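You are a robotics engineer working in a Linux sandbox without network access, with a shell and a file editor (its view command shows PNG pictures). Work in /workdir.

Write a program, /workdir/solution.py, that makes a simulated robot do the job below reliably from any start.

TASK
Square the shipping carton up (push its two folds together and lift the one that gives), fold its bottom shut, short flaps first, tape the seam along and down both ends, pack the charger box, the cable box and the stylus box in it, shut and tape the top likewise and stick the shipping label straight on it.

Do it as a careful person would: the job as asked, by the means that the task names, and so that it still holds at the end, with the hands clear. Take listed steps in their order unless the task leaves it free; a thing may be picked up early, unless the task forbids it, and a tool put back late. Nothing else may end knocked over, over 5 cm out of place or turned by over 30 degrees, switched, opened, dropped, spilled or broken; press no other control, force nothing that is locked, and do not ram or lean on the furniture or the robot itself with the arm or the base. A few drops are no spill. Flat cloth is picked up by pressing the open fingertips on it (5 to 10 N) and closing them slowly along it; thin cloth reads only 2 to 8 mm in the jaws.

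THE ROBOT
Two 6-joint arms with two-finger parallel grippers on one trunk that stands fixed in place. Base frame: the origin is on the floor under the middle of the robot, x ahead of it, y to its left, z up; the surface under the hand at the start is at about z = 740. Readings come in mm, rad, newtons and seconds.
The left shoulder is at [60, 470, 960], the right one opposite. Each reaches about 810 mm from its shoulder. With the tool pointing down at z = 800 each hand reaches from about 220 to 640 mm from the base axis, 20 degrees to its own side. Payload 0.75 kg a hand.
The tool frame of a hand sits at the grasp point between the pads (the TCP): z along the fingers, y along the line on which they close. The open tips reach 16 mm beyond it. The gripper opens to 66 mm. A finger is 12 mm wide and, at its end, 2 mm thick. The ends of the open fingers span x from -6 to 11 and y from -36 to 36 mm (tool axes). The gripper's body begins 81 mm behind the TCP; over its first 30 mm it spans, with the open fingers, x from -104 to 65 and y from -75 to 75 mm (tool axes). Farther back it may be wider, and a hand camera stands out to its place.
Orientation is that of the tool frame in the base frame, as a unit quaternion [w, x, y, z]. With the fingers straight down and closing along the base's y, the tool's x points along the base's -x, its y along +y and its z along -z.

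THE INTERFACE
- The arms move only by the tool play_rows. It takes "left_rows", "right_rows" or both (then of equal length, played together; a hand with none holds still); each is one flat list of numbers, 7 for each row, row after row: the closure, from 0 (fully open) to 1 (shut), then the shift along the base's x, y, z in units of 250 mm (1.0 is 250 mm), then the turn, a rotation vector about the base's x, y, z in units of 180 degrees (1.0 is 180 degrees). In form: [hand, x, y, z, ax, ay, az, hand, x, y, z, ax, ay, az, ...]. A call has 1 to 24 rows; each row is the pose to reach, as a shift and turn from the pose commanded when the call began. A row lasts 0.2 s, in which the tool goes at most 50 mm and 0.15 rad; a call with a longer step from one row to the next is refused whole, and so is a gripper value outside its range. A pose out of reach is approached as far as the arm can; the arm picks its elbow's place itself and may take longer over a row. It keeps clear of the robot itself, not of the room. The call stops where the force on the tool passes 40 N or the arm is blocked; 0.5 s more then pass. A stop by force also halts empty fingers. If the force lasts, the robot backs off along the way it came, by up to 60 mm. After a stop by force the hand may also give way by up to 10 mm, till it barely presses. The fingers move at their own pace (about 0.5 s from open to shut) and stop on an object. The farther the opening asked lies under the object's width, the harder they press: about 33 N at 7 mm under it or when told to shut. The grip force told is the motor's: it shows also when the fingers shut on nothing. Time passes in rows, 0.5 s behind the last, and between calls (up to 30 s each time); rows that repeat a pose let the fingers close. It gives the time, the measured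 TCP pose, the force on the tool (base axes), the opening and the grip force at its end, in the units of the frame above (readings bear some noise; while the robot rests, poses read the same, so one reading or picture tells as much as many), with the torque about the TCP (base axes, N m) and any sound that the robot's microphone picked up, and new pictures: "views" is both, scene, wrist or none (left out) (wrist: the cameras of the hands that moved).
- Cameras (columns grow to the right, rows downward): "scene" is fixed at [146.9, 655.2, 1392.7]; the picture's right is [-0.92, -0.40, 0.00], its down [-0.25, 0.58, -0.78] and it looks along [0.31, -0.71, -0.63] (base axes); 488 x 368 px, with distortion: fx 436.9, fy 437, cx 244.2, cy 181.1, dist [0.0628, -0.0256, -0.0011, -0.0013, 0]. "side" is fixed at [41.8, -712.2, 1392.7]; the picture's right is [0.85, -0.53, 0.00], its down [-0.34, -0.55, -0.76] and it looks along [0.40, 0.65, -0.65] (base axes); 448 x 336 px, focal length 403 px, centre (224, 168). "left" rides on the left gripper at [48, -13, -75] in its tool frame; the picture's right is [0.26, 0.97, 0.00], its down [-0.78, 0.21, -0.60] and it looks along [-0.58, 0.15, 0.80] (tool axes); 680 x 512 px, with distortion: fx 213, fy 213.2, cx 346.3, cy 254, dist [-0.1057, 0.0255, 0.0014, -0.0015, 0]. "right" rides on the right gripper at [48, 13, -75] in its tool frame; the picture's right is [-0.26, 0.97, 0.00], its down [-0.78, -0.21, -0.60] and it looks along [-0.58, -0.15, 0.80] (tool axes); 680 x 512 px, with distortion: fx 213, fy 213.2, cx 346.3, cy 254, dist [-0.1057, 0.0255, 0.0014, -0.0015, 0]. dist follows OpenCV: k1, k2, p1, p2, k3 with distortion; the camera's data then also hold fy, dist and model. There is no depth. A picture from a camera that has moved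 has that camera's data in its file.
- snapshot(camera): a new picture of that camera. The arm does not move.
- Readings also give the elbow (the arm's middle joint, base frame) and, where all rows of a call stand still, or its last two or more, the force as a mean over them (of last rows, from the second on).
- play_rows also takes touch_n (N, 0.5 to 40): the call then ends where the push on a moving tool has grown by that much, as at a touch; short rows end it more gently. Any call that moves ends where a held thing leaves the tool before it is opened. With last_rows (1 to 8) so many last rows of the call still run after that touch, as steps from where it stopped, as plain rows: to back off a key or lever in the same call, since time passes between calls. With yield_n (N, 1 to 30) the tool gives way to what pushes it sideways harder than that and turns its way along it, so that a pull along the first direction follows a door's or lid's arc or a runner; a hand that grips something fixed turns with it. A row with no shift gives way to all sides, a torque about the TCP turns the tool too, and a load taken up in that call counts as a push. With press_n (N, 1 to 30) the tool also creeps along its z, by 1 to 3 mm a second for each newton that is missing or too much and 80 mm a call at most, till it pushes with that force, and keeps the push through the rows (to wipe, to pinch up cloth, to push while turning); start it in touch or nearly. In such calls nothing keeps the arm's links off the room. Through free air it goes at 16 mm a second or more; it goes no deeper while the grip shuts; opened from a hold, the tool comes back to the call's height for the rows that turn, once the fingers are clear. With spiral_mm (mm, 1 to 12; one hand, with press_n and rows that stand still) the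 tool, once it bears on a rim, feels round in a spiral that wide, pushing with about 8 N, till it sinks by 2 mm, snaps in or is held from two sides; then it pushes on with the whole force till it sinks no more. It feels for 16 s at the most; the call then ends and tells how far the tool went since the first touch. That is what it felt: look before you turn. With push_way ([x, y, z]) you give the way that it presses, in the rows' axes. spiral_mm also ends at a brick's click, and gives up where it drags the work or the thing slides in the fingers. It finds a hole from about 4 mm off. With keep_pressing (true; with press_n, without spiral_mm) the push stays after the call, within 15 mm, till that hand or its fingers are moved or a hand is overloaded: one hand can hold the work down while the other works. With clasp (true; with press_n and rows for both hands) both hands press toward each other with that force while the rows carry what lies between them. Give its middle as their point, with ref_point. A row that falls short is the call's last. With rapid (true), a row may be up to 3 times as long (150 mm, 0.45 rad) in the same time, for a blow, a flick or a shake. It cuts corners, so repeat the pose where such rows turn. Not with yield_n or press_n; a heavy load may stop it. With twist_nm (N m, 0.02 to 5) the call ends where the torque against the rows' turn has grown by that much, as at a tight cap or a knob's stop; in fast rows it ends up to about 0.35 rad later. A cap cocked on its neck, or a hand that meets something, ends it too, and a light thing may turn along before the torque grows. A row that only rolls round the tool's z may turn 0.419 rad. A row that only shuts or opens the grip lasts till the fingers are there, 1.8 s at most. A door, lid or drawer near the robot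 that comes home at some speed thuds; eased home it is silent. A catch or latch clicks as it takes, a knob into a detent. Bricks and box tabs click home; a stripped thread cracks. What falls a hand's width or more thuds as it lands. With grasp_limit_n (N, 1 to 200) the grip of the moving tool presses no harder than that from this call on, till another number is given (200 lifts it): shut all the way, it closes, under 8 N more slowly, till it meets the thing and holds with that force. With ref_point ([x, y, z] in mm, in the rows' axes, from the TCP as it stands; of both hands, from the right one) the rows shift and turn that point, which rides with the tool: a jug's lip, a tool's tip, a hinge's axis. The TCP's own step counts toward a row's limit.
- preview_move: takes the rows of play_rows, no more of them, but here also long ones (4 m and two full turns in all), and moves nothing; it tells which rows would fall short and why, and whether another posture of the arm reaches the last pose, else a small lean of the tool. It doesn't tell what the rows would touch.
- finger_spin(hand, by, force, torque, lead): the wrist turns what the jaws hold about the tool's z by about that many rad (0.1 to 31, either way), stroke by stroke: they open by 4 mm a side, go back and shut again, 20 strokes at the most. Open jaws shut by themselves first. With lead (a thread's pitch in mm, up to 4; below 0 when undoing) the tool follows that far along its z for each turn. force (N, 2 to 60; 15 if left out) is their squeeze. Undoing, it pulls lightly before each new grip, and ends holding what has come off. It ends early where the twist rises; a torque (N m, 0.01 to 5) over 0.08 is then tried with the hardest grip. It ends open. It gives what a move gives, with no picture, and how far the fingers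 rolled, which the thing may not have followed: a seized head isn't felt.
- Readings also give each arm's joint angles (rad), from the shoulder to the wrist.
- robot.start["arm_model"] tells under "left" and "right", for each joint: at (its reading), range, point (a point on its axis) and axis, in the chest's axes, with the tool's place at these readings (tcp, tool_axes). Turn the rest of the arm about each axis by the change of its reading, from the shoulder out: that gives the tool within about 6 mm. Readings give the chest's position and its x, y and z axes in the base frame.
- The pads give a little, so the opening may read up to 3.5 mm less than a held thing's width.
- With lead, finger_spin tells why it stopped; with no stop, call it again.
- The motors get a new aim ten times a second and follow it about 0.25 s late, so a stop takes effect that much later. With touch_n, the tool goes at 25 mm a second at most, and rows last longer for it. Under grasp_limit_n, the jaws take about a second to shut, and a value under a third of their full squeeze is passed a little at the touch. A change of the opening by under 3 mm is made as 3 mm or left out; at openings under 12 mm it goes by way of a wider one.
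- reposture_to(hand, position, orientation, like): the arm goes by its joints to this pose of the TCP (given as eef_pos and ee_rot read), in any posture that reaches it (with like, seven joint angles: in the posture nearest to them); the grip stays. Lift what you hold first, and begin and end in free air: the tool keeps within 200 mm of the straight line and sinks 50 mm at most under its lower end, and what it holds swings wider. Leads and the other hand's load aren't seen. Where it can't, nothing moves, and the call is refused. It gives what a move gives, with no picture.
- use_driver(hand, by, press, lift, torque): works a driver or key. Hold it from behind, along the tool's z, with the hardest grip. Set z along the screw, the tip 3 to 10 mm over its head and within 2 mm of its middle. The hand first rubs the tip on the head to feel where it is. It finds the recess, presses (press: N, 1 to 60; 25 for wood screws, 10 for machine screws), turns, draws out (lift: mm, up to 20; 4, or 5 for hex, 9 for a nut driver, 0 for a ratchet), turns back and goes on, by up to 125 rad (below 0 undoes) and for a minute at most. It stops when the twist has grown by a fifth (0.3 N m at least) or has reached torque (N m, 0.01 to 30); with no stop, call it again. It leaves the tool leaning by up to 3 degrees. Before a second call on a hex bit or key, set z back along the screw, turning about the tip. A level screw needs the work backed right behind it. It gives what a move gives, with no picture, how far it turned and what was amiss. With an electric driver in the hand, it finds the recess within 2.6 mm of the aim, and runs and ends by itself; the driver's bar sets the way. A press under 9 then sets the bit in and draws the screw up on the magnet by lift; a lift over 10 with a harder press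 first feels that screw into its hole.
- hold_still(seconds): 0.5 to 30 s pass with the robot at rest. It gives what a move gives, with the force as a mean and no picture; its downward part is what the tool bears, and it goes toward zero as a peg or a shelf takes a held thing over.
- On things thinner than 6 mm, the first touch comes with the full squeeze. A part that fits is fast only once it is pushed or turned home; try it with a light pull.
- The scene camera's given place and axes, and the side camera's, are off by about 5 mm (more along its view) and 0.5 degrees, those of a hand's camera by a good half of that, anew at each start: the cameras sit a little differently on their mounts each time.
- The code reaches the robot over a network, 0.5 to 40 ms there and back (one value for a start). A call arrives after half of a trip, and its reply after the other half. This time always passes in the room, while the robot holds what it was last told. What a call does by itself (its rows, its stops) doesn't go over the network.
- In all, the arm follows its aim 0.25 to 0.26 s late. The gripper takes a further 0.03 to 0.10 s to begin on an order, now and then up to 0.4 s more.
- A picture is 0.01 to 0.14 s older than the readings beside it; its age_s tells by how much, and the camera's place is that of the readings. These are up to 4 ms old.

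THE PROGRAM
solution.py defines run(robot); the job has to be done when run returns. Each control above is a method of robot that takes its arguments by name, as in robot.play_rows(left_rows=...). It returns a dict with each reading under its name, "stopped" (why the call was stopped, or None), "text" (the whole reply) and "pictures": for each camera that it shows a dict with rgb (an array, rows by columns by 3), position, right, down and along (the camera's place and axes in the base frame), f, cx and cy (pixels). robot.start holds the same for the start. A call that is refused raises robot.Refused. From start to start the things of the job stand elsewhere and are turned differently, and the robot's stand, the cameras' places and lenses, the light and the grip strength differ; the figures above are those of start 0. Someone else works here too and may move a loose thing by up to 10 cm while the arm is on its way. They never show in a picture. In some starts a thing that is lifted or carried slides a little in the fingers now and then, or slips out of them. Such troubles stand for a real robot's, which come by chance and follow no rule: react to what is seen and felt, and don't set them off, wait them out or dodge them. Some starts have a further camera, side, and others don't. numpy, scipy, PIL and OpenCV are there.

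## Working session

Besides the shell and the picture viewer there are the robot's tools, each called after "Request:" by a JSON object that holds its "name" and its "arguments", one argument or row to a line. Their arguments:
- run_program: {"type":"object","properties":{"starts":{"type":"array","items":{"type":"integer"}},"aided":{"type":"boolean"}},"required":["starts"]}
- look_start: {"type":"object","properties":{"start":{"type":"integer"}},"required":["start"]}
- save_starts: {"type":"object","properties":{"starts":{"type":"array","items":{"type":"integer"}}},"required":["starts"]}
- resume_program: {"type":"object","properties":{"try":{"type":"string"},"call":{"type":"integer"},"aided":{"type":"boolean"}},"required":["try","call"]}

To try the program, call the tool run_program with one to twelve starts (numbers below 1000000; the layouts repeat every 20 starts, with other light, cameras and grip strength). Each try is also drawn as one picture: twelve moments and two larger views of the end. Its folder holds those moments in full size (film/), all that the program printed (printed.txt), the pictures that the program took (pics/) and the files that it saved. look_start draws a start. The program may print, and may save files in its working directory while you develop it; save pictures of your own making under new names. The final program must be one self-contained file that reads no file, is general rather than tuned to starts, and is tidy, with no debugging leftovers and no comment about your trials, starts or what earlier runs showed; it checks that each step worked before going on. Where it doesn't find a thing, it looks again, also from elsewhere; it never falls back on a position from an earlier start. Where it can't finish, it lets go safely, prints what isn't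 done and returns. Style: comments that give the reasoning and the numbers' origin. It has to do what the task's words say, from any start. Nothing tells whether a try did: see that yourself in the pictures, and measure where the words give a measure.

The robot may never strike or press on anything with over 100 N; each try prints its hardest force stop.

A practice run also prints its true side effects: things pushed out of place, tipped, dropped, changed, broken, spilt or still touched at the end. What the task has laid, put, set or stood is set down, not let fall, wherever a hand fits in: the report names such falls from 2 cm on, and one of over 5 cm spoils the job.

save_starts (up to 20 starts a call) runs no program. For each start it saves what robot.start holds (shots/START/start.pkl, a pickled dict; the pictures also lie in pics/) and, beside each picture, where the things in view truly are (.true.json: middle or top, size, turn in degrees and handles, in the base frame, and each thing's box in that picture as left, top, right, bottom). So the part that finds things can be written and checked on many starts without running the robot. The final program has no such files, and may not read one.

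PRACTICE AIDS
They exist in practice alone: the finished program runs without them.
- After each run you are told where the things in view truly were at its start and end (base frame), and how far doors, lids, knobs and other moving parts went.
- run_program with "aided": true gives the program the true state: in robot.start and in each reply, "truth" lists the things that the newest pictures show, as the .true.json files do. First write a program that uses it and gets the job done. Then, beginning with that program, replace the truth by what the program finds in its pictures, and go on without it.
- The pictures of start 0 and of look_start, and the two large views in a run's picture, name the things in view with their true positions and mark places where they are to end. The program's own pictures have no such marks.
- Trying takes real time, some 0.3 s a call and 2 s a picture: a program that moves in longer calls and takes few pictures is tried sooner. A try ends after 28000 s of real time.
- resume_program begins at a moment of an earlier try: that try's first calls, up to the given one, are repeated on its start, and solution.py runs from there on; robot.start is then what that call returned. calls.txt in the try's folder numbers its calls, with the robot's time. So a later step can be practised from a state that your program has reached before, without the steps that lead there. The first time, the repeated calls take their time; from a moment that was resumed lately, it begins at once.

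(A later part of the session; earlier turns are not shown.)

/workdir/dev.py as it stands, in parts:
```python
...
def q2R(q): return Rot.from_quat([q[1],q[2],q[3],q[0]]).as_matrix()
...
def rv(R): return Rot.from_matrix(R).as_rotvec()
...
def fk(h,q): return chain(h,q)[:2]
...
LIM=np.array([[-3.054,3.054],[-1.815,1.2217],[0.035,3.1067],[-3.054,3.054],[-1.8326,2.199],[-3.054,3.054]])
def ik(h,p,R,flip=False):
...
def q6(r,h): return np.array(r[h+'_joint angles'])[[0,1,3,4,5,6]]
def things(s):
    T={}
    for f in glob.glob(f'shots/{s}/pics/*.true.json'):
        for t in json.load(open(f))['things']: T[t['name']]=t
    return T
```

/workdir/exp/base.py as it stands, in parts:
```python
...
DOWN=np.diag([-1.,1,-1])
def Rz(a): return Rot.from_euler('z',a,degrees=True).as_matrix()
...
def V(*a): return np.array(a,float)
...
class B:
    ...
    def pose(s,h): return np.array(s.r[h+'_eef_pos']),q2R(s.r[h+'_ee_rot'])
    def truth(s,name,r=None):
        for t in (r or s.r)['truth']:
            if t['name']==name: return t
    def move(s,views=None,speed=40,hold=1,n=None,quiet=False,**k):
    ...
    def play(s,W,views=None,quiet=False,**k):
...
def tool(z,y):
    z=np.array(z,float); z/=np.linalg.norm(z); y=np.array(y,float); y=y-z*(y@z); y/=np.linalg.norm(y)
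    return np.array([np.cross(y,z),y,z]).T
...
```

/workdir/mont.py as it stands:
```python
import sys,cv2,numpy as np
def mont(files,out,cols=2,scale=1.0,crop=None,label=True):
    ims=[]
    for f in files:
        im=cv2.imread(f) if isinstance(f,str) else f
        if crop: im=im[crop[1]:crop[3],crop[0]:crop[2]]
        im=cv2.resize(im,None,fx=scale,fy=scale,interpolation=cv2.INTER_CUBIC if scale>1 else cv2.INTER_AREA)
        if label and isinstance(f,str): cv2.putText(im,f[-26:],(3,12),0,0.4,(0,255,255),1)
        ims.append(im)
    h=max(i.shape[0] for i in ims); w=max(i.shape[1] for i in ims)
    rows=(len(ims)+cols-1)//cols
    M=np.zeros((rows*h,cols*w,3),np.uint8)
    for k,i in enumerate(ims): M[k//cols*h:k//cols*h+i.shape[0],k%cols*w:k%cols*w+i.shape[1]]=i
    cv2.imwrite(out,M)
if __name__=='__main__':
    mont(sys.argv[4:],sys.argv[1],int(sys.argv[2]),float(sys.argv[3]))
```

View /workdir/v/a.png

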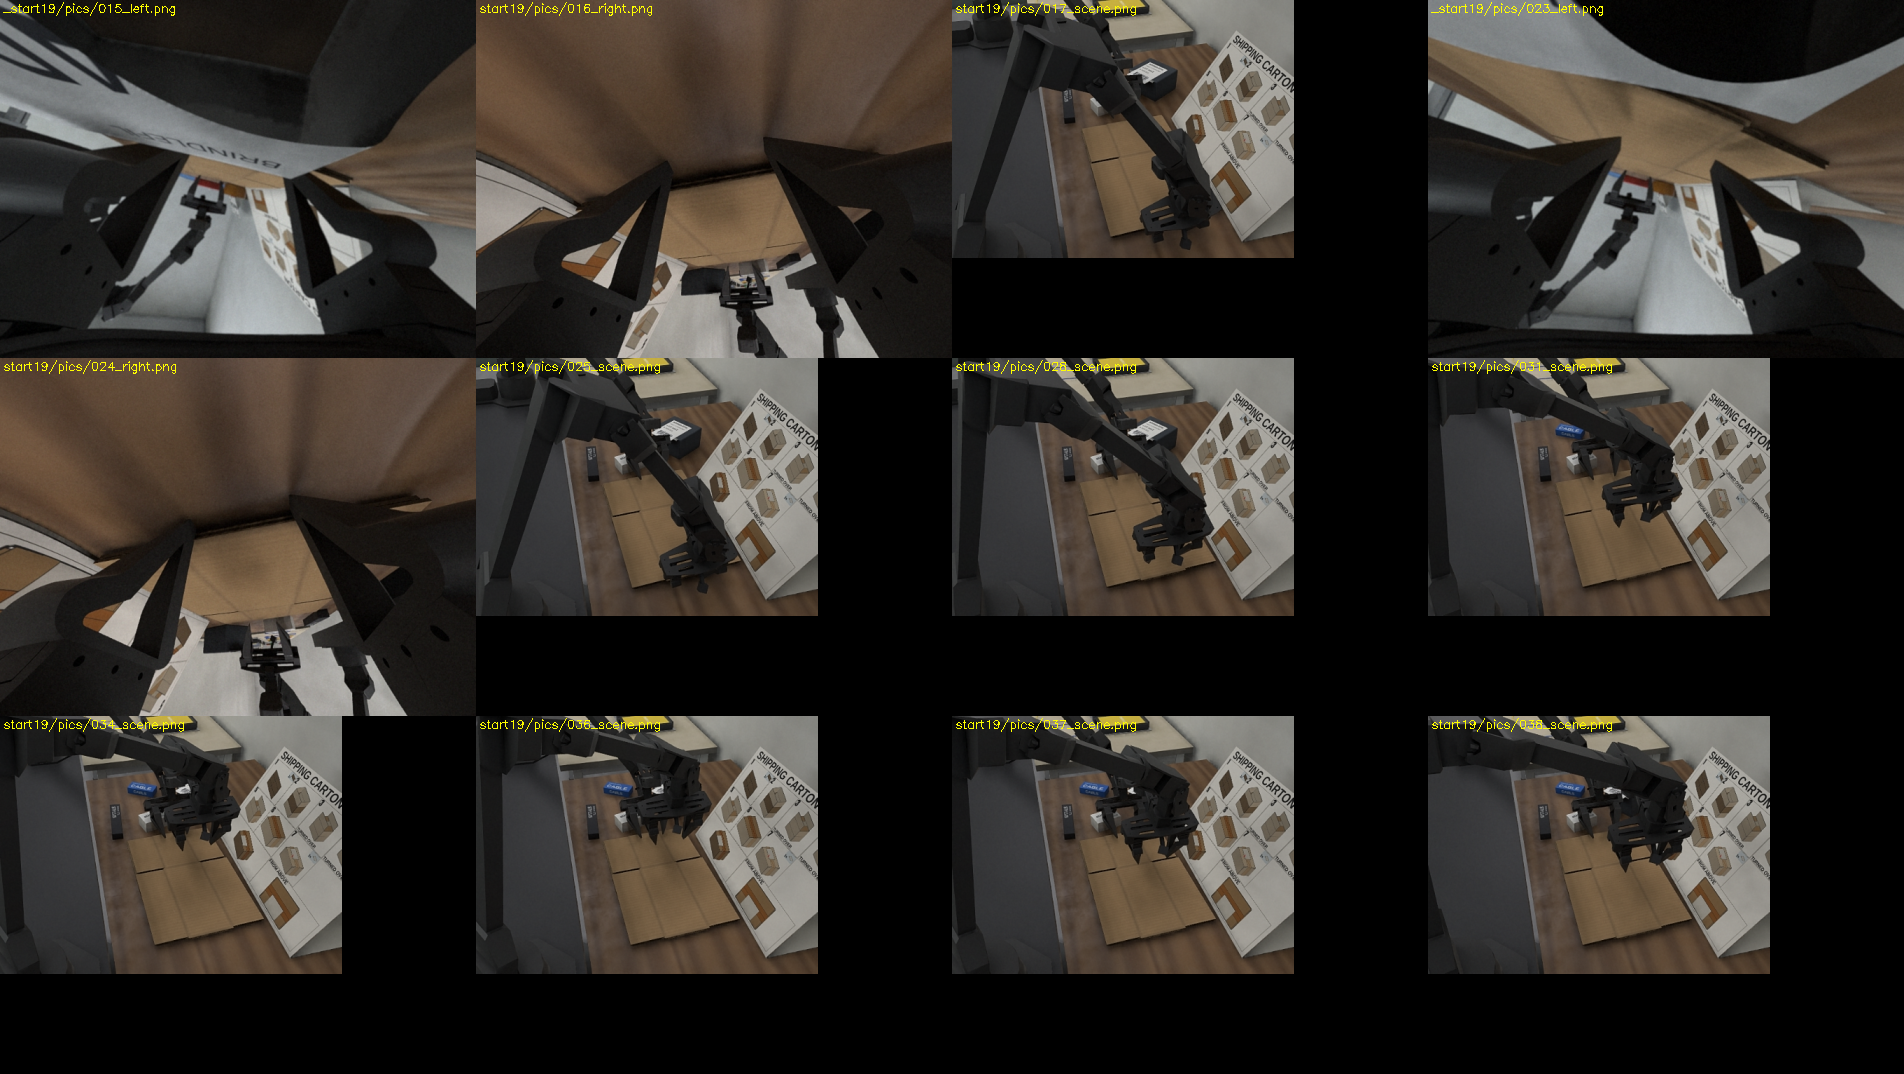

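```bash
cd /workdir; python3 -c "
from dev import *
seen=set()
for D in ('runs/003_start8','runs/004_start19'):
  for r in pickle.load(open(D+'/log.pkl','rb')):
    for l in r['text'].split('\n'):
        k=l.split(':')[0]
        if k not in seen: seen.add(k); print(r['n'],l[:200])
L=pickle.load(open('runs/003_start8/log.pkl','rb'))
for r in L:
    h='right'; R=q2R(r[h+'_ee_rot']); C=r['cmd'][h][1]
    print(r['n'],np.round(np.degrees(rv(C.T@R)),1),np.round(q6(r,h),1))
"
```

```text
1 t: 1.8
1 left_eef_pos: [299.5, 247.4, 1053.3]
1 left_ee_rot: [-0.003, -0.001, 1.0, 0.003]
1 left_force: [8.2, -9.4, 5.4]
1 left_torque: [0.29, 0.2, -0.02]
1 left_opening: 65.9
1 left_finger_force: 0.1
1 left_joint angles: [0.749, -0.101, 0.0, 1.71, 0.002, 1.541, 0.75]
1 left_elbow: [81.1, 450.0, 1263.9]
1 right_eef_pos: [429.3, -248.2, 995.8]
1 right_ee_rot: [-0.004, -0.002, 1.0, -0.002]
1 right_force: [-3.0, -2.3, -2.0]
1 right_torque: [0.08, -0.26, -0.03]
1 right_opening: 65.9
1 right_finger_force: 0.1
1 right_joint angles: [0.541, 0.262, 0.0, 1.438, 0.002, 1.452, 0.536]
1 right_elbow: [176.2, -400.2, 1234.1]
1 left joints allow a turn about the tool's z of: [3.665, -2.269]
1 chest position: [0.1, 0.1, 960.1]
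1 chest axes: [[1.0, 0.0, 0.0], [0.0, 1.0, 0.0], [0.0, 0.0, 1.0]]
2 right joints allow a turn about the tool's z of: [2.094, -3.84]
17 stops so far: 1, the hardest at 43 N
17 stopped in row 1 (right hand): the force on the tool passed its limit at 43 N (the readings are from after the stop); the commanded pose is now the measured one
1 [0. 0. 0.] [0.5 0.3 1.4 0.  1.5 0.5]
2 [ 0.1  0.3 -0.2] [ 0.8  0.4  1.2 -0.3  1.2  0.8]
3 [ 1.2  1.  -1.3] [ 0.8  0.4  1.4 -0.9  0.8  1.3]
4 [-0.  -0.8 -0.1] [ 0.8  0.4  1.6 -0.9  0.7  1.4]
5 [ 0.3  1.2 -0.7] [ 0.4  0.1  1.7 -0.2  0.9  0.5]
6 [ 0.2  1.  -0.2] [ 0.4  0.   2.  -0.8  0.5  1. ]
7 [-0.2 -0.6  0.2] [ 0.4  0.1  2.1 -1.1  0.3  1.4]
8 [-0.6 -0.5  0.3] [ 0.5  0.2  2.3 -1.9  0.3  2.2]
9 [-0.3 -0.3 -0. ] [ 0.8  0.5  1.8 -1.2  0.6  1.8]
10 [ 0.3  1.4 -0.1] [0.4 0.1 1.8 0.  1.2 0.4]
11 [-0.8 -0.2 -0.1] [-0.3  0.   1.9  0.   1.2 -0.3]
12 [-0.8 -0.8  0.5] [-0.2  0.1  2.   0.   1.1 -0.8]
13 [-0.5 -0.9  0.3] [-0.2  0.2  2.   0.   0.9 -0.8]
14 [-2.2  0.7  0.1] [-0.2  0.1  2.   0.   1.1 -0.8]
15 [-1.  -0.7 -0. ] [-0.1  0.4  1.6 -0.1  1.3 -0.6]
16 [-0.8 -0.8  0. ] [-0.1  0.4  1.7 -0.1  1.1 -0.6]
17 [-2.   1.2 -0. ] [-0.1  0.4  1.6 -0.1  1.3 -0.6]
18 [ 1.2 -0.1 -0.1] [ 0.2  0.1  2.1 -0.2  1.   1.3]
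19 [-0.7 -0.9 -0. ] [ 0.2  0.3  2.2 -0.3  0.6  1.4]
20 [ 1.6 -0.2 -0. ] [ 0.2  0.1  2.1 -0.2  1.   1.3]
21 [-1.  -1.4  0.7] [-0.3  0.5  1.5  0.2  1.4 -2.2]
22 [-1.2 -1.7  0.3] [-0.3  0.5  1.4  0.1  1.4 -2.5]
23 [-1.1 -1.3  0.2] [-0.3  0.7  1.5  0.1  1.2 -2.5]
24 [-2.3 -3.4  0.3] [-0.3  0.6  1.4  0.1  1.4 -2.5]
25 [-1.7 -3.3  0.3] [-0.5  0.5  1.5  0.1  1.4 -2.6]
26 [-0.8 -1.2  0.1] [-0.5  0.6  1.6  0.1  1.2 -2.7]
27 [-1.9 -3.5 -0. ] [-0.5  0.5  1.5  0.1  1.4 -2.7]
```

```bash
cd /workdir
python3 - <<'E'
src=open('/workdir/dev.py').read()
k=src[src.index("SG={"):src.index("def things")]
open('/workdir/exp/kin.py','w').write(k)
E
cat > exp/e3.py <<'E'
import sys
def main(b):
    sys.stdout=open('out.txt','w')
    for c in('scene','side','right','left'):
        t=b.truth('shipping carton back wall')
    rng=np.random.default_rng(1)
    C=V(*t['centre'])+V(0,75,-5)
    park={'left':V(250,330,1050),'right':V(250,-560,1050)}
    for h,o in(('right','left'),('left','right')):
        b.move(**{o:(park[o],DOWN)})
        n=0
        while n<26:
            tilt=np.radians(rng.uniform(0,65)); az=rng.uniform(-np.pi,np.pi)
            z=V(np.sin(tilt)*np.cos(az),np.sin(tilt)*np.sin(az),-np.cos(tilt))
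            P=C+V(*rng.uniform(-60,60,2),0)-z*rng.uniform(130,300)
            R=tool(z,(0,1,0))@Rz(rng.uniform(-150,150))
            q=ik(h,P,R)
            if q is None or (q<LIM[:,0]+.15).any() or (q>LIM[:,1]-.15).any() or abs(q[3])>2 or q[4]<.3 or q[2]<.4: continue
            W=P-200*z
            if P[2]<870 or max(P[0],W[0])>C[0]+90 or W[2]<980 or (h=='right' and W[1]>0): continue
            q0=q6(b.r,h); c0=ik(h,*b.cmd[h]); 
            if abs(q-q0).max()>2.5: continue
            N=int(abs(q-c0).max()/0.075)+2
            path=[(*fk(h,c0+(q-c0)*min(i,N)/N),0) for i in range(1,N+2)]
            if min(p[0][2] for p in path)<850: continue
            try: b.play({h:path},views='wrist')
            except b.robot.Refused as e: print('ref',e); continue
            j=b.r['pictures'][h]; b.log[-1]['pic']=dict(j,h=h)
            n+=1
    sys.stdout.close(); sys.stdout=sys.__stdout__
E
cat exp/base.py exp/kin.py exp/e3.py > solution.py
```

```text
(no output)
```

Request:
{"name": "run_program", "arguments": {
  "starts": [13,0],
  "aided": true
}}

```text
start 13: the program crashed; ended at 45 s after 14 calls; force stops 1, the hardest at 45 N; side effects: ship gun is still touched; picture: runs/005_start13/film.png
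truly, at the start (base frame, mm): shipping carton middle [425.0, -175.0, 742.0], turned -90.0 degrees; charger box middle [427.0, 10.0, 758.0], turned 13.0 degrees; shipping carton inside top [380.0, -175.0, 818.0], turned -90.0 degrees; cable box middle [434.0, 150.0, 752.0], turned 140.0 degrees; stylus box middle [329.0, 128.0, 751.0], turned 106.0 degrees; shipping label middle [535.0, 95.0, 815.0], turned -90.0 degrees; shipping carton left bottom flap middle [340.0, -140.0, 748.0], turned to 0.0 degrees (shut 90.0, open 0.0); shipping carton front bottom flap middle [336.0, -175.0, 742.0], turned to 0.0 degrees (shut 90.0, open 0.0); shipping carton left wall middle [425.0, -140.0, 748.0], turned to 2.0 degrees (shut 90.0, open 0.0); shipping carton back bottom flap middle [336.0, -325.0, 751.0], turned to 0.0 degrees (shut 90.0, open 0.0); shipping carton back wall middle [425.0, -325.0, 751.0], turned to 178.0 degrees (shut 90.0, open 0.0); shipping carton right bottom flap middle [340.0, -360.0, 744.0], turned to -0.0 degrees (shut 90.0, open 0.0); shipping carton left top flap middle [510.0, -140.0, 748.0], turned to 0.0 degrees (shut 90.0, open 0.0); shipping carton front top flap middle [514.0, -175.0, 742.0], turned to 0.0 degrees (shut 90.0, open 0.0); shipping carton right wall middle [425.0, -360.0, 744.0], turned to 2.0 degrees (shut 90.0, open 0.0); shipping carton back top flap middle [514.0, -325.0, 751.0], turned to 0.0 degrees (shut 90.0, open 0.0)
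truly, at the end (base frame, mm): shipping carton middle [425.0, -175.0, 742.0], turned -90.0 degrees; charger box middle [427.0, 10.0, 758.0], turned 13.0 degrees; shipping carton inside top [380.0, -175.0, 818.0], turned -90.0 degrees; cable box middle [434.0, 150.0, 752.0], turned 140.0 degrees; stylus box middle [329.0, 128.0, 751.0], turned 106.0 degrees; shipping label middle [535.0, 95.0, 815.0], turned -90.0 degrees; red tape gun middle [550.0, -675.0, 773.0], turned -27.0 degrees; shipping carton right wall middle [425.0, -360.0, 744.0], turned to 2.0 degrees (shut 90.0, open 0.0); shipping carton back top flap middle [514.0, -325.0, 751.0], turned to 0.0 degrees (shut 90.0, open 0.0); shipping carton back wall middle [425.0, -325.0, 751.0], turned to 178.0 degrees (shut 90.0, open 0.0); shipping carton right bottom flap middle [340.0, -360.0, 744.0], turned to -0.0 degrees (shut 90.0, open 0.0); shipping carton back bottom flap middle [336.0, -325.0, 751.0], turned to 0.0 degrees (shut 90.0, open 0.0); leaflet middle [774.0, -250.0, 873.0], turned -90.0 degrees; shipping carton front top flap middle [514.0, -175.0, 742.0], turned to 0.0 degrees (shut 90.0, open 0.0)
truly, parts that move: shipping carton left bottom flap turns from 90 (shut) to 0 (open) degrees: 0 at the start, 0 to 0 on the way, 0 at the end; shipping carton front bottom flap turns from 90 (shut) to 0 (open) degrees: 0 at the start, 0 to 0 on the way, 0 at the end; shipping carton left wall turns from 90 (shut) to 0 (open) degrees: 2 at the start, 2 to 2 on the way, 2 at the end; shipping carton back bottom flap turns from 90 (shut) to 0 (open) degrees: 0 at the start, 0 to 0 on the way, 0 at the end; shipping carton back wall turns from 90 (shut) to 0 (open) degrees: 178 at the start, 178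 to 178 on the way, 178 at the end; shipping carton right bottom flap turns from 90 (shut) to 0 (open) degrees: -0 at the start, -0 to -0 on the way, -0 at the end; shipping carton left top flap turns from 90 (shut) to 0 (open) degrees: 0 at the start, 0 to 0 on the way, 0 at the end; shipping carton front top flap turns from 90 (shut) to 0 (open) degrees: 0 at the start, 0 to 0 on the way, 0 at the end
Traceback (most recent call last):
  File "solution.py", line 59, in run
    try: main(b)
         ~~~~^^^
  File "solution.py", line 132, in main
    j=b.r['pictures'][h]; b.log[-1]['pic']=dict(j,h=h)
      ~~~~~~~~~~~~~~~^^^
KeyError: 'right'

start 0: the program crashed; ended at 42 s after 15 calls; force stops 2, the hardest at 47 N; side effects: none; picture: runs/005_start0/film.png
truly, at the start (base frame, mm): shipping carton middle [375.0, -110.0, 742.0], turned -92.0 degrees; charger box middle [419.0, 226.0, 758.0], turned 76.0 degrees; shipping carton inside top [331.0, -108.0, 818.0], turned -92.0 degrees; cable box middle [403.0, 78.0, 752.0], turned -49.0 degrees; stylus box middle [281.0, 178.0, 751.0], turned -80.0 degrees; shipping label middle [585.0, 111.0, 815.0], turned -67.0 degrees; shipping carton left bottom flap middle [292.0, -72.0, 748.0], turned to 0.0 degrees (shut 90.0, open 0.0); shipping carton front bottom flap middle [287.0, -107.0, 742.0], turned to 0.0 degrees (shut 90.0, open 0.0); shipping carton left wall middle [377.0, -75.0, 748.0], turned to 2.0 degrees (shut 90.0, open 0.0); shipping carton back bottom flap middle [281.0, -257.0, 751.0], turned to 0.0 degrees (shut 90.0, open 0.0); shipping carton back wall middle [369.0, -260.0, 751.0], turned to 178.0 degrees (shut 90.0, open 0.0); shipping carton left top flap middle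 [461.0, -78.0, 748.0], turned to 0.0 degrees (shut 90.0, open 0.0); shipping carton right bottom flap middle [283.0, -292.0, 744.0], turned to -0.0 degrees (shut 90.0, open 0.0); shipping carton front top flap middle [464.0, -114.0, 742.0], turned to 0.0 degrees (shut 90.0, open 0.0); shipping carton right wall middle [368.0, -295.0, 744.0], turned to 2.0 degrees (shut 90.0, open 0.0); shipping carton back top flap middle [458.0, -263.0, 751.0], turned to 0.0 degrees (shut 90.0, open 0.0)
truly, at the end (base frame, mm): shipping carton middle [375.0, -110.0, 742.0], turned -92.0 degrees; charger box middle [419.0, 226.0, 758.0], turned 76.0 degrees; shipping carton inside top [331.0, -108.0, 818.0], turned -92.0 degrees; cable box middle [403.0, 78.0, 752.0], turned -49.0 degrees; stylus box middle [281.0, 178.0, 751.0], turned -80.0 degrees; shipping label middle [585.0, 111.0, 815.0], turned -67.0 degrees; shipping carton right top flap middle [453.0, -298.0, 744.0], turned to -0.0 degrees (shut 90.0, open 0.0); shipping carton right wall middle [368.0, -295.0, 744.0], turned to 2.0 degrees (shut 90.0, open 0.0); shipping carton back top flap middle [458.0, -263.0, 751.0], turned to 0.0 degrees (shut 90.0, open 0.0); red tape gun middle [549.0, -545.0, 769.0], turned 20.0 degrees; shipping carton back wall middle [369.0, -260.0, 751.0], turned to 178.0 degrees (shut 90.0, open 0.0); shipping carton right bottom flap middle [283.0, -292.0, 744.0], turned to -0.0 degrees (shut 90.0, open 0.0); shipping carton back bottom flap middle [281.0, -257.0, 751.0], turned to 0.0 degrees (shut 90.0, open 0.0); shipping carton front top flap middle [464.0, -114.0, 742.0], turned to 0.0 degrees (shut 90.0, open 0.0); shipping carton left top flap middle [461.0, -78.0, 748.0], turned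 to 0.0 degrees (shut 90.0, open 0.0); shipping carton front bottom flap middle [287.0, -107.0, 742.0], turned to 0.0 degrees (shut 90.0, open 0.0)
truly, parts that move: shipping carton left bottom flap turns from 90 (shut) to 0 (open) degrees: 0 at the start, 0 to 0 on the way, 0 at the end; shipping carton front bottom flap turns from 90 (shut) to 0 (open) degrees: 0 at the start, 0 to 0 on the way, 0 at the end; shipping carton left wall turns from 90 (shut) to 0 (open) degrees: 2 at the start, 2 to 2 on the way, 2 at the end; shipping carton back bottom flap turns from 90 (shut) to 0 (open) degrees: 0 at the start, 0 to 0 on the way, 0 at the end; shipping carton back wall turns from 90 (shut) to 0 (open) degrees: 178 at the start, 178 to 178 on the way, 178 at the end; shipping carton left top flap turns from 90 (shut) to 0 (open) degrees: 0 at the start, 0 to 0 on the way, 0 at the end; shipping carton right bottom flap turns from 90 (shut) to 0 (open) degrees: -0 at the start, -0 to -0 on the way, -0 at the end; shipping carton front top flap turns from 90 (shut) to 0 (open) degrees: 0 at the start, 0 to 0 on the way, 0 at the end
Traceback (most recent call last):
  File "solution.py", line 59, in run
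    try: main(b)
         ~~~~^^^
  File "solution.py", line 132, in main
    j=b.r['pictures'][h]; b.log[-1]['pic']=dict(j,h=h)
      ~~~~~~~~~~~~~~~^^^
KeyError: 'right'
```

```bash
cd /workdir; grep -v "^#" runs/005_start13/out.txt | cut -c1-200; python3 -c "
from dev import *
np.set_printoptions(precision=2)
for D in ('runs/005_start13','runs/005_start0'):
  for r in pickle.load(open(D+'/log.pkl','rb'))[1:]:
    h='right'; R=q2R(r[h+'_ee_rot']); c,C=r['cmd'][h]; k=ik(h,c,C)
    ex=[l[:110] for l in r['text'].split('\n') if not l.startswith(('left','right_','t:','chest','right joints'))]
    print(r['n'],np.round(r[h+'_eef_pos']-c),np.round(np.degrees(rv(C.T@R)),1),q6(r,h),k,ex)
"
```

```text
ref row 1 steps farther than a row can; nothing moved
STOPPED stopped in row 23 (right hand): the force on the tool passed its limit at 45 N (the readings are from after the stop); the commanded pose is now the measured one
2 [-1. -0.  6.] [-0.3 -0.4  0. ] [ 1.41  0.31  2.02 -0.86  1.4   2.24] [ 1.41  0.32  2.02 -0.85  1.39  2.24] []
3 [ -4.  -2. -10.] [ 1.2 -2.7 -0.3] [ 0.46  0.11  1.72 -0.03  1.31  2.31] [ 0.45  0.09  1.72 -0.01  1.29  2.3 ] []
4 [-5. -3.  0.] [ 0.3 -1.2  0.5] [0.46 0.41 1.52 0.16 1.22 1.99] [0.45 0.42 1.51 0.18 1.21 1.98] []
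5 [ -2.  -2. -10.] [0.1 1.2 0.4] [0.54 0.3  1.78 0.12 0.85 0.36] [0.54 0.28 1.78 0.1  0.85 0.38] []
6 [ -2.  -2. -12.] [-0.2  2.   0.4] [0.57 0.11 1.73 0.04 1.22 0.2 ] [0.58 0.09 1.72 0.03 1.22 0.21] []
7 [-3. -3.  1.] [-0.3 -0.2 -0.2] [ 0.6   0.29  1.64 -0.08  1.31  1.02] [ 0.6   0.3   1.62 -0.08  1.32  1.03] []
8 [-1.  0. -1.] [ 0.3 -1.7  0.1] [-0.15  0.03  2.31  0.92  0.9   1.43] [-0.16  0.03  2.32  0.96  0.9   1.38] []
9 [ 137. -137. -111.] [  35.2  -37.5 -153.8] [-0.36  0.61  1.91  1.29  0.99  2.13] [ 0.18  0.02  2.09  0.48  1.04 -0.18] []
10 [ 110. -190. -176.] [   9.9  -58.1 -166.4] [-0.04  0.46  1.85  0.79  0.53  3.06] [ 0.62  0.4   1.2  -0.1   1.65  1.16] ['right hand out of reach, approached as far as the arm can: row 12 (row 12: joint 6 at its end (1 is at the sho']
11 [ 113. -188. -159.] [  12.9  -59.7 -166.1] [-0.07  0.57  1.81  1.05  0.59  2.88] [0.54 0.42 1.31 0.06 1.48 1.12] []
12 [ 125. -188. -148.] [  13.5  -60.4 -168.7] [-0.2   0.51  2.84  3.06  1.24  2.19] [ 0.58 -0.83  2.78  0.22  0.49  2.46] ['right hand out of reach, approached as far as the arm can: row 21 (row 21: joint 4 at its end (1 is at the sho']
13 [  97. -153. -134.] [  23.4  -56.2 -166.7] [-0.54  0.67  1.94  1.64  0.73  3.02] [-0.32  0.25  1.99  0.86  1.22  0.74] ['stops so far: 1, the hardest at 45 N', 'stopped in row 23 (right hand): the force on the tool passed its limit at 45 N (the readings are from after th']
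2 [1. 1. 7.] [-1.1  0.1 -0.3] [ 1.56  0.46  1.76 -0.76  1.55  2.23] [ 1.56  0.47  1.75 -0.75  1.55  2.24] []
3 [-0.  1. -6.] [ 0.4 -2.7 -0.5] [ 0.69  0.08  1.75 -0.04  1.32  2.54] [ 0.68  0.05  1.77 -0.02  1.29  2.53] []
4 [-5. -2.  2.] [-0.  -1.8  0.2] [0.65 0.37 1.58 0.15 1.18 2.19] [0.64 0.38 1.58 0.18 1.15 2.16] []
5 [ -2.  -3. -10.] [0.8 1.2 0.7] [0.75 0.28 1.8  0.04 0.84 0.63] [0.76 0.26 1.8  0.04 0.83 0.63] []
6 [ -1.  -2. -11.] [-0.   1.8  0.5] [0.8  0.1  1.73 0.02 1.22 0.44] [0.81 0.08 1.72 0.   1.21 0.45] []
7 [-3. -2.  4.] [-0.3 -0.4 -0.4] [ 0.81  0.28  1.63 -0.06  1.33  1.22] [ 0.8   0.3   1.62 -0.06  1.33  1.22] []
8 [-2.  0.  1.] [ 0.2 -1.8  0.2] [ 0.1  -0.15  2.51  1.01  0.74  1.54] [ 0.09 -0.14  2.53  1.08  0.73  1.47] []
9 [ 135. -139. -114.] [  34.7  -36.8 -153.3] [-0.24  0.48  2.22  1.51  0.89  1.94] [ 0.43 -0.08  2.21  0.49  0.92  0.04] []
10 [ 108. -187. -171.] [   8.1  -59.5 -167. ] [0.14 0.33 2.07 0.9  0.41 3.07] [ 0.8   0.39  1.2  -0.08  1.66  1.35] ['right hand out of reach, approached as far as the arm can: row 11 (row 11: joint 6 at its end (1 is at the sho']
11 [ 112. -186. -154.] [  11.5  -61.7 -166.4] [0.09 0.44 2.05 1.31 0.47 2.72] [0.73 0.39 1.34 0.07 1.45 1.3 ] []
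12 [ 119. -185. -150.] [  12.1  -61.9 -166. ] [-0.16  0.52  2.41  2.02  0.88  1.4 ] [ 0.89 -0.04  2.08 -0.23  0.85  1.4 ] []
13 [  95. -168. -131.] [  6.6  55.1 135.2] [0.01 0.56 2.51 2.78 0.98 1.45] [ 0.7   0.    2.11 -0.1   0.73  2.44] ['stops so far: 1, the hardest at 47 N', 'stopped in row 9 (right hand): the force on the tool passed its limit at 47 N (the readings are from after the']
14 [  78.  -39. -127.] [-28.   36.5 127.1] [-0.16  0.53  2.42  2.27  0.83  1.75] [-0.18  0.07  2.26  0.96  1.08  0.74] ['stops so far: 2, the hardest at 47 N', 'stopped in row 8 (right hand): the force on the tool passed its limit at 40 N (the readings are from after the']
```

```bash
cd /workdir; cat > src/10_geom.py <<'E'
import numpy as np
import cv2
from scipy import ndimage, optimize
from scipy.spatial.transform import Rotation

HANDS = ("left", "right")
TABLE = 740.0                   # height of the table top (task sheet)
EX, EY, EZ = np.eye(3)


class Failed(Exception):
    """A step did not work and cannot be put right."""


# ------------------------------------------------------------------ geometry
# Poses are 4 x 4 matrices in mm; angles in the task's steps are in degrees.

def vec(*a):
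    return np.array(a, float)


def unit(v):
    return np.asarray(v, float) / np.linalg.norm(v)


def pose(p=(0, 0, 0), rot=None):
    t = np.eye(4)
    t[:3, 3] = p
    if rot is not None:
        t[:3, :3] = rot
    return t


def shift(x, y, z):
    return pose((x, y, z))


def rot_of(v):
    return cv2.Rodrigues(np.asarray(v, float))[0]


def rotvec(rot):
    return Rotation.from_matrix(rot[:3, :3]).as_rotvec()


def turn(axis, degrees, about=(0, 0, 0)):
    rot = rot_of(unit(axis) * np.radians(degrees))
    return pose(np.asarray(about, float) - rot @ about, rot)


def inv(t):
    return pose(-t[:3, :3].T @ t[:3, 3], t[:3, :3].T)


def at(t, points):
    return np.asarray(points, float) @ t[:3, :3].T + t[:3, 3]


def moved(t, d):
    return pose(t[:3, 3] + d, t[:3, :3])


def aim(p, z, y):
    """Tool pose at p with the fingers along z, closing as nearly along y as can be."""
    z = unit(z)
    y = unit(y - z * np.dot(y, z))
    return pose(p, np.column_stack([np.cross(y, z), y, z]))


def flat_pose(x, y, yaw, z=TABLE):
    return shift(x, y, z) @ turn(EZ, yaw)


def yaw_of(t):
    return np.degrees(np.arctan2(t[1, 0], t[0, 0]))


def wrap(degrees, period=360.0):
    return (degrees + period / 2) % period - period / 2


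def gap(a, b):
    """Distance in mm and angle in rad between two poses."""
    cos = (np.sum(a[:3, :3] * b[:3, :3]) - 1) / 2
    return np.linalg.norm(a[:3, 3] - b[:3, 3]), np.arccos(np.clip(cos, -1, 1))


def blend(a, b, s):
    step = rot_of(s * rotvec(b[:3, :3] @ a[:3, :3].T))
    return pose(a[:3, 3] + s * (b[:3, 3] - a[:3, 3]), step @ a[:3, :3])


def nudged(t, d):
    """The pose shifted by d[:3] and turned about its own origin by the rotation vector d[3:]."""
    return pose(t[:3, 3] + d[:3], rot_of(d[3:6]) @ t[:3, :3])


def offset(a, b):
    """The six numbers that nudge a into b."""
    return np.r_[b[:3, 3] - a[:3, 3], rotvec(b[:3, :3] @ a[:3, :3].T)]


# ---------------------------------------------------------------- kinematics
# Link lengths and joint ranges as robot.start["arm_model"] gives them; its third joint is fixed.

SIDE = {"left": -1, "right": 1}
UPPER_OUT, UPPER, FOREARM, HAND = 60.0, 300.0, 300.0, 199.7
LIMITS = np.array([[-3.054, 3.054], [-1.815, 1.221], [0.035, 3.106],
                   [-3.054, 3.054], [-1.832, 2.199], [-3.054, 3.054]])
TOOL_AXES = np.array([[0, 0, 1.0], [0, 1, 0], [-1, 0, 0]])


def shoulder(hand):
    return vec(60, -470 * SIDE[hand], 960)


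def spin(axis, a):
    c, s = np.cos(a), np.sin(a)
    return np.array([[[1, 0, 0], [0, c, -s], [0, s, c]], [[c, 0, s], [0, 1, 0], [-s, 0, c]],
                     [[c, -s, 0], [s, c, 0], [0, 0, 1]]][axis])


def chain(hand, q):
    """Tool pose, the six joint axes and a point on each."""
    s, top = SIDE[hand], shoulder(hand)
    waist = spin(2, s * q[0])
    elbow = top + waist @ spin(1, q[1]) @ (UPPER_OUT, 0, UPPER)
    fore = waist @ spin(1, q[1] + q[2] - np.pi / 2)
    wrist = elbow + FOREARM * fore[:, 0]
    rolled = fore @ spin(0, s * q[3])
    last = rolled @ spin(1, q[4]) @ spin(0, s * q[5])
    axes = np.array([s * EZ, waist[:, 1], waist[:, 1], s * fore[:, 0], rolled[:, 1], s * last[:, 0]])
    points = np.array([top, top, elbow, wrist, wrist, wrist])
    return pose(wrist + HAND * last[:, 0], last @ TOOL_AXES), axes, points


def forward(hand, q):
    return chain(hand, q)[0]


def jacobian(hand, q):
    tool, axes, points = chain(hand, q)
    return np.vstack([np.cross(axes, tool[:3, 3] - points).T, axes.T])


def inverse(hand, tool, flip=False):
    """Joint angles with the elbow up; beyond reach the elbow's angle comes out under its limit."""
    s = SIDE[hand]
    w = tool[:3, 3] - HAND * tool[:3, 2] - shoulder(hand)
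    heading, out = np.arctan2(w[1], w[0]), np.hypot(w[0], w[1])
    upper, crook = np.hypot(UPPER_OUT, UPPER), np.arctan2(UPPER_OUT, UPPER)
    cos = (w @ w - upper ** 2 - FOREARM ** 2) / (2 * upper * FOREARM)
    bend = np.arccos(np.clip(cos, -1, 1))
    lift = np.arctan2(out, w[2]) - crook - np.arctan2(FOREARM * np.sin(bend), upper + FOREARM * np.cos(bend))
    elbow = bend + crook if cos <= 1 else 1 - cos
    m = (spin(2, heading) @ spin(1, lift + bend + crook - np.pi / 2)).T @ tool[:3, :3] @ TOOL_AXES.T
    f = -1 if flip else 1
    return vec(s * heading, lift, elbow, s * np.arctan2(f * m[1, 0], -f * m[2, 0]),
               f * np.arccos(np.clip(m[0, 0], -1, 1)), s * np.arctan2(f * m[0, 1], f * m[0, 2]))
E
cat > exp/base2.py <<'E'
import pickle,sys,json
np.set_printoptions(precision=1,suppress=True,linewidth=200)
def rpose(r,h):
    w,x,y,z=r[h+'_ee_rot']; return pose(r[h+'_eef_pos'],Rotation.from_quat([x,y,z,w]).as_matrix())
def q6(r,h): return np.array(r[h+'_joint angles'])[[0,1,3,4,5,6]]
DOWN=lambda *p: aim(p,-EZ,EY)
class B:
    def __init__(s,robot):
        s.robot=robot; s.r=robot.start; s.n=0; s.log=[]
        s.cmd={h:rpose(s.r,h) for h in HANDS}; s.g={h:0 for h in HANDS}
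    def truth(s,name):
        for t in s.r['truth']:
            if t['name']==name: return t
    def sync(s,h,T):
        x,y,z,w=Rotation.from_matrix(T[:3,:3]).as_quat()
        s.r=s.robot.reposture_to(hand=h,position=T[:3,3].tolist(),orientation=[w,x,y,z]); s.n+=1; s.cmd[h]=T; s.rec()
    def play(s,W,views=None,mm=45,rad=.14,hold=0,**k):
        N=len(next(iter(W.values()))); X={h:[] for h in W}; prev={h:s.cmd[h] for h in W}
        for i in range(N):
            n=max(int(max(gap(prev[h],W[h][i])[0]/mm,gap(prev[h],W[h][i])[1]/rad))+1 for h in W)
            for h in W: X[h]+=[blend(prev[h],W[h][i],(j+1)/n) for j in range(n)]; prev[h]=W[h][i]
        for h in W: X[h]+=X[h][-1:]*hold; N=len(X[h])
        for a in range(0,N,24):
            kw=dict(k)
            for h in W: kw[h+'_rows']=[float(x) for T in X[h][a:a+24] for x in (s.g[h],*(offset(s.cmd[h],T)/[250,250,250,np.pi,np.pi,np.pi]))]
            if views and a+24>=N: kw['views']=views
            s.r=s.robot.play_rows(**kw); s.n+=1
            for h in W: s.cmd[h]=X[h][a:a+24][-1]
            if s.r['stopped']:
                print('STOPPED',s.r['stopped']); s.cmd={h:rpose(s.r,h) for h in HANDS}
            s.rec()
            if s.r['stopped']: break
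        for h in W: s.show(h)
    def rec(s):
        d=dict(s.r); d['cmd']=dict(s.cmd); d['n']=s.n; s.log.append(d)
    def show(s,h):
        r=s.r; e=offset(s.cmd[h],rpose(r,h))
        print(f"#{s.n} {h[0]} at{np.array(r[h+'_eef_pos'])} err{e[:3]}{np.degrees(e[3:])} F{np.array(r[h+'_force'])} T{r[h+'_torque']} op {r[h+'_opening']} {r[h+'_finger_force']}",r.get('sound',''))
def run(robot):
    b=B(robot); so=sys.stdout; sys.stdout=open('out.txt','w')
    try: main(b)
    finally: sys.stdout.close(); sys.stdout=so; pickle.dump(b.log,open('log.pkl','wb'))
E
cat > exp/e3.py <<'E'
def main(b):
    t=b.truth('shipping carton back wall')
    rng=np.random.default_rng(int(b.r['left_eef_pos'][0]))
    C=vec(*t['centre'])+vec(0,75,-5)
    park={'left':DOWN(280,330,1050),'right':DOWN(280,-560,1050)}
    for h in HANDS: b.sync(h,park[h])
    for h in('right','left'):
        n=0
        while n<28:
            tilt=np.radians(rng.uniform(0,65)); az=rng.uniform(-np.pi,np.pi)
            z=vec(np.sin(tilt)*np.cos(az),np.sin(tilt)*np.sin(az),-np.cos(tilt))
            P=C+vec(*rng.uniform(-60,60,2),0)-z*rng.uniform(130,300)
            T=aim(P,z,EY)@turn(EZ,rng.uniform(-150,150))
            q=inverse(h,T)
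            if (q<LIMITS[:,0]+.15).any() or (q>LIMITS[:,1]-.15).any() or abs(q[3])>2 or q[4]<.3 or q[2]<.4: continue
            W=P-200*z
            if P[2]<870 or max(P[0],W[0])>C[0]+90 or W[2]<980 or (h=='right' and W[1]>0): continue
            c0=inverse(h,b.cmd[h])
            if abs(q-c0).max()>2.5: continue
            N=int(abs(q-c0).max()/0.1)+2
            path=[forward(h,c0+(q-c0)*i/N) for i in range(1,N+1)]
            if min(p[2,3] for p in path)<850: continue
            b.play({h:path},views='wrist',hold=1)
            n+=1
        c0=inverse(h,b.cmd[h]); q=inverse(h,park[h])
        b.play({h:[forward(h,c0+(q-c0)*i/15) for i in range(1,16)]})
E
cat src/10_geom.py exp/base2.py exp/e3.py > solution.py
```

```text
(no output)
```

Request:
{"name": "run_program", "arguments": {
  "starts": [4,0],
  "aided": true
}}

```text
start 4: the program ran to its end; ended at 234 s after 69 calls; force stops 0; side effects: none; picture: runs/006_start4/film.png
truly, at the start (base frame, mm): shipping carton middle [375.0, -175.0, 742.0], turned -90.0 degrees; charger box middle [357.0, 4.0, 758.0], turned -106.0 degrees; shipping carton inside top [330.0, -175.0, 818.0], turned -90.0 degrees; cable box middle [392.0, 135.0, 752.0], turned 107.0 degrees; stylus box middle [252.0, 113.0, 751.0], turned -85.0 degrees; shipping label middle [485.0, 95.0, 815.0], turned -90.0 degrees; shipping carton back wall middle [375.0, -325.0, 751.0], turned to 178.0 degrees (shut 90.0, open 0.0); shipping carton back top flap middle [464.0, -325.0, 751.0], turned to 0.0 degrees (shut 90.0, open 0.0); shipping carton right wall middle [375.0, -360.0, 744.0], turned to 2.0 degrees (shut 90.0, open 0.0); shipping carton right top flap middle [460.0, -360.0, 744.0], turned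 to -0.0 degrees (shut 90.0, open 0.0); label feeder middle [511.0, 95.0, 777.0], turned -90.0 degrees; shipping carton back bottom flap middle [286.0, -325.0, 751.0], turned to 0.0 degrees (shut 90.0, open 0.0); shipping carton front top flap middle [464.0, -175.0, 742.0], turned to 0.0 degrees (shut 90.0, open 0.0); shipping carton left wall middle [375.0, -140.0, 748.0], turned to 2.0 degrees (shut 90.0, open 0.0); shipping carton right bottom flap middle [290.0, -360.0, 744.0], turned to -0.0 degrees (shut 90.0, open 0.0); shipping carton left top flap middle [460.0, -140.0, 748.0], turned to 0.0 degrees (shut 90.0, open 0.0)
truly, at the end (base frame, mm): shipping carton middle [375.0, -175.0, 742.0], turned -90.0 degrees; charger box middle [357.0, 4.0, 758.0], turned -106.0 degrees; shipping carton inside top [330.0, -175.0, 818.0], turned -90.0 degrees; cable box middle [392.0, 135.0, 752.0], turned 107.0 degrees; stylus box middle [252.0, 113.0, 751.0], turned -85.0 degrees; shipping label middle [485.0, 95.0, 815.0], turned -90.0 degrees; red tape gun middle [399.0, -586.0, 769.0], turned 10.0 degrees; shipping carton right bottom flap middle [290.0, -360.0, 744.0], turned to -0.0 degrees (shut 90.0, open 0.0); shipping carton right wall middle [375.0, -360.0, 744.0], turned to 2.0 degrees (shut 90.0, open 0.0); shipping carton back bottom flap middle [286.0, -325.0, 751.0], turned to 0.0 degrees (shut 90.0, open 0.0); shipping carton back wall middle [375.0, -325.0, 751.0], turned to 178.0 degrees (shut 90.0, open 0.0); shipping carton right top flap middle [460.0, -360.0, 744.0], turned to -0.0 degrees (shut 90.0, open 0.0); shipping carton back top flap middle [464.0, -325.0, 751.0], turned to 0.0 degrees (shut 90.0, open 0.0); label feeder middle [511.0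, 95.0, 777.0], turned -90.0 degrees
truly, parts that move: shipping carton back wall turns from 90 (shut) to 0 (open) degrees: 178 at the start, 178 to 178 on the way, 178 at the end; shipping carton back top flap turns from 90 (shut) to 0 (open) degrees: 0 at the start, 0 to 0 on the way, 0 at the end; shipping carton right wall turns from 90 (shut) to 0 (open) degrees: 2 at the start, 2 to 2 on the way, 2 at the end; shipping carton right top flap turns from 90 (shut) to 0 (open) degrees: -0 at the start, -0 to -0 on the way, -0 at the end; shipping carton back bottom flap turns from 90 (shut) to 0 (open) degrees: 0 at the start, 0 to 0 on the way, 0 at the end; shipping carton front top flap turns from 90 (shut) to 0 (open) degrees: 0 at the start, 0 to 0 on the way, 0 at the end; shipping carton left wall turns from 90 (shut) to 0 (open) degrees: 2 at the start, 2 to 2 on the way, 2 at the end; shipping carton right bottom flap turns from 90 (shut) to 0 (open) degrees: -0 at the start, -0 to -0 on the way, -0 at the end

start 0: the program ran to its end; ended at 246 s after 71 calls; force stops 0; side effects: none; picture: runs/006_start0/film.png
truly, at the start (base frame, mm): shipping carton middle [375.0, -110.0, 742.0], turned -92.0 degrees; charger box middle [419.0, 226.0, 758.0], turned 76.0 degrees; shipping carton inside top [331.0, -108.0, 818.0], turned -92.0 degrees; cable box middle [403.0, 78.0, 752.0], turned -49.0 degrees; stylus box middle [281.0, 178.0, 751.0], turned -80.0 degrees; shipping label middle [585.0, 111.0, 815.0], turned -67.0 degrees; shipping carton left bottom flap middle [292.0, -72.0, 748.0], turned to 0.0 degrees (shut 90.0, open 0.0); shipping carton front bottom flap middle [287.0, -107.0, 742.0], turned to 0.0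 degrees (shut 90.0, open 0.0); shipping carton left wall middle [377.0, -75.0, 748.0], turned to 2.0 degrees (shut 90.0, open 0.0); shipping carton back bottom flap middle [281.0, -257.0, 751.0], turned to 0.0 degrees (shut 90.0, open 0.0); shipping carton back wall middle [369.0, -260.0, 751.0], turned to 178.0 degrees (shut 90.0, open 0.0); shipping carton left top flap middle [461.0, -78.0, 748.0], turned to 0.0 degrees (shut 90.0, open 0.0); shipping carton right bottom flap middle [283.0, -292.0, 744.0], turned to -0.0 degrees (shut 90.0, open 0.0); shipping carton front top flap middle [464.0, -114.0, 742.0], turned to 0.0 degrees (shut 90.0, open 0.0); shipping carton right wall middle [368.0, -295.0, 744.0], turned to 2.0 degrees (shut 90.0, open 0.0); shipping carton back top flap middle [458.0, -263.0, 751.0], turned to 0.0 degrees (shut 90.0, open 0.0)
truly, at the end (base frame, mm): shipping carton middle [375.0, -110.0, 742.0], turned -92.0 degrees; charger box middle [419.0, 226.0, 758.0], turned 76.0 degrees; shipping carton inside top [331.0, -108.0, 818.0], turned -92.0 degrees; cable box middle [403.0, 78.0, 752.0], turned -49.0 degrees; stylus box middle [281.0, 178.0, 751.0], turned -80.0 degrees; shipping label middle [585.0, 111.0, 815.0], turned -67.0 degrees; red tape gun middle [549.0, -545.0, 769.0], turned 20.0 degrees; shipping carton right bottom flap middle [283.0, -292.0, 744.0], turned to -0.0 degrees (shut 90.0, open 0.0); shipping carton right wall middle [368.0, -295.0, 744.0], turned to 2.0 degrees (shut 90.0, open 0.0); shipping carton back bottom flap middle [281.0, -257.0, 751.0], turned to 0.0 degrees (shut 90.0, open 0.0); shipping carton back wall middle [369.0, -260.0, 751.0], turned to 178.0 degrees (shut 90.0, open 0.0)
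truly, parts that move: shipping carton left bottom flap turns from 90 (shut) to 0 (open) degrees: 0 at the start, 0 to 0 on the way, 0 at the end; shipping carton front bottom flap turns from 90 (shut) to 0 (open) degrees: 0 at the start, 0 to 0 on the way, 0 at the end; shipping carton left wall turns from 90 (shut) to 0 (open) degrees: 2 at the start, 2 to 2 on the way, 2 at the end; shipping carton back bottom flap turns from 90 (shut) to 0 (open) degrees: 0 at the start, 0 to 0 on the way, 0 at the end; shipping carton back wall turns from 90 (shut) to 0 (open) degrees: 178 at the start, 178 to 178 on the way, 178 at the end; shipping carton left top flap turns from 90 (shut) to 0 (open) degrees: 0 at the start, 0 to 0 on the way, 0 at the end; shipping carton right bottom flap turns from 90 (shut) to 0 (open) degrees: -0 at the start, -0 to -0 on the way, -0 at the end; shipping carton front top flap turns from 90 (shut) to 0 (open) degrees: 0 at the start, 0 to 0 on the way, 0 at the end
```

```bash
cd /workdir
cat > ld.py <<'E'
import glob,pickle,json,os
for f in sorted(glob.glob('/workdir/src/*.py')): exec(compile(open(f).read(),f,'exec'))
from mont import mont
np.set_printoptions(precision=2,suppress=True,linewidth=200)
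def last(k=1): return sorted(glob.glob('runs/*'))[-k]
def rpose(r,h):
    w,x,y,z=r[h+'_ee_rot']; return pose(r[h+'_eef_pos'],Rotation.from_quat([x,y,z,w]).as_matrix())
def q6(r,h): return np.array(r[h+'_joint angles'])[[0,1,3,4,5,6]]
def things(s):
    T={}
    for f in glob.glob(f'shots/{s}/pics/*.true.json'):
        for t in json.load(open(f))['things']: T[t['name']]=t
    return T
def load(D): return pickle.load(open(D+'/log.pkl','rb'))
E
python3 -c "
from ld import *
# lag model
for h in HANDS:
  E=[];S=[];Q=[]
  for D in ('runs/006_start4','runs/006_start0'):
    pq=None
    for r in load(D)[1:]:
        c=inverse(h,r['cmd'][h])
        if pq is not None and h in r['pictures']: E.append(q6(r,h)-c); S.append(np.clip((c-pq)/0.05,-1,1)); Q.append(c)
        pq=c
  E=np.array(E)*1000;S=np.array(S)
  for j in range(6):
    A=np.c_[S[:,j],np.ones(len(S))]; x=np.linalg.lstsq(A,E[:,j],rcond=None)[0]; print(h,j,x,'res',np.std(E[:,j]-A@x).round(1))
L=load('runs/006_start4')
mont([r['pictures'][h]['rgb'][:,:,::-1] for r in L for h in r['pictures']][::5],'v/a.png',4,0.6)
"
```

```text
left 0 [-2.59 -0.47] res 1.2
left 1 [-19.41  27.97] res 5.3
left 2 [-7.01  4.13] res 3.9
left 3 [-5.12  0.15] res 4.3
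left 4 [-4.41  2.46] res 4.4
left 5 [-3.39 -0.5 ] res 5.0
right 0 [-3.26 -0.22] res 2.0
right 1 [-14.38  16.79] res 6.7
right 2 [-9.31  4.77] res 3.5
right 3 [-4.19  0.13] res 4.2
right 4 [-5.02  0.83] res 3.0
right 5 [-2.78  0.31] res 5.0
```

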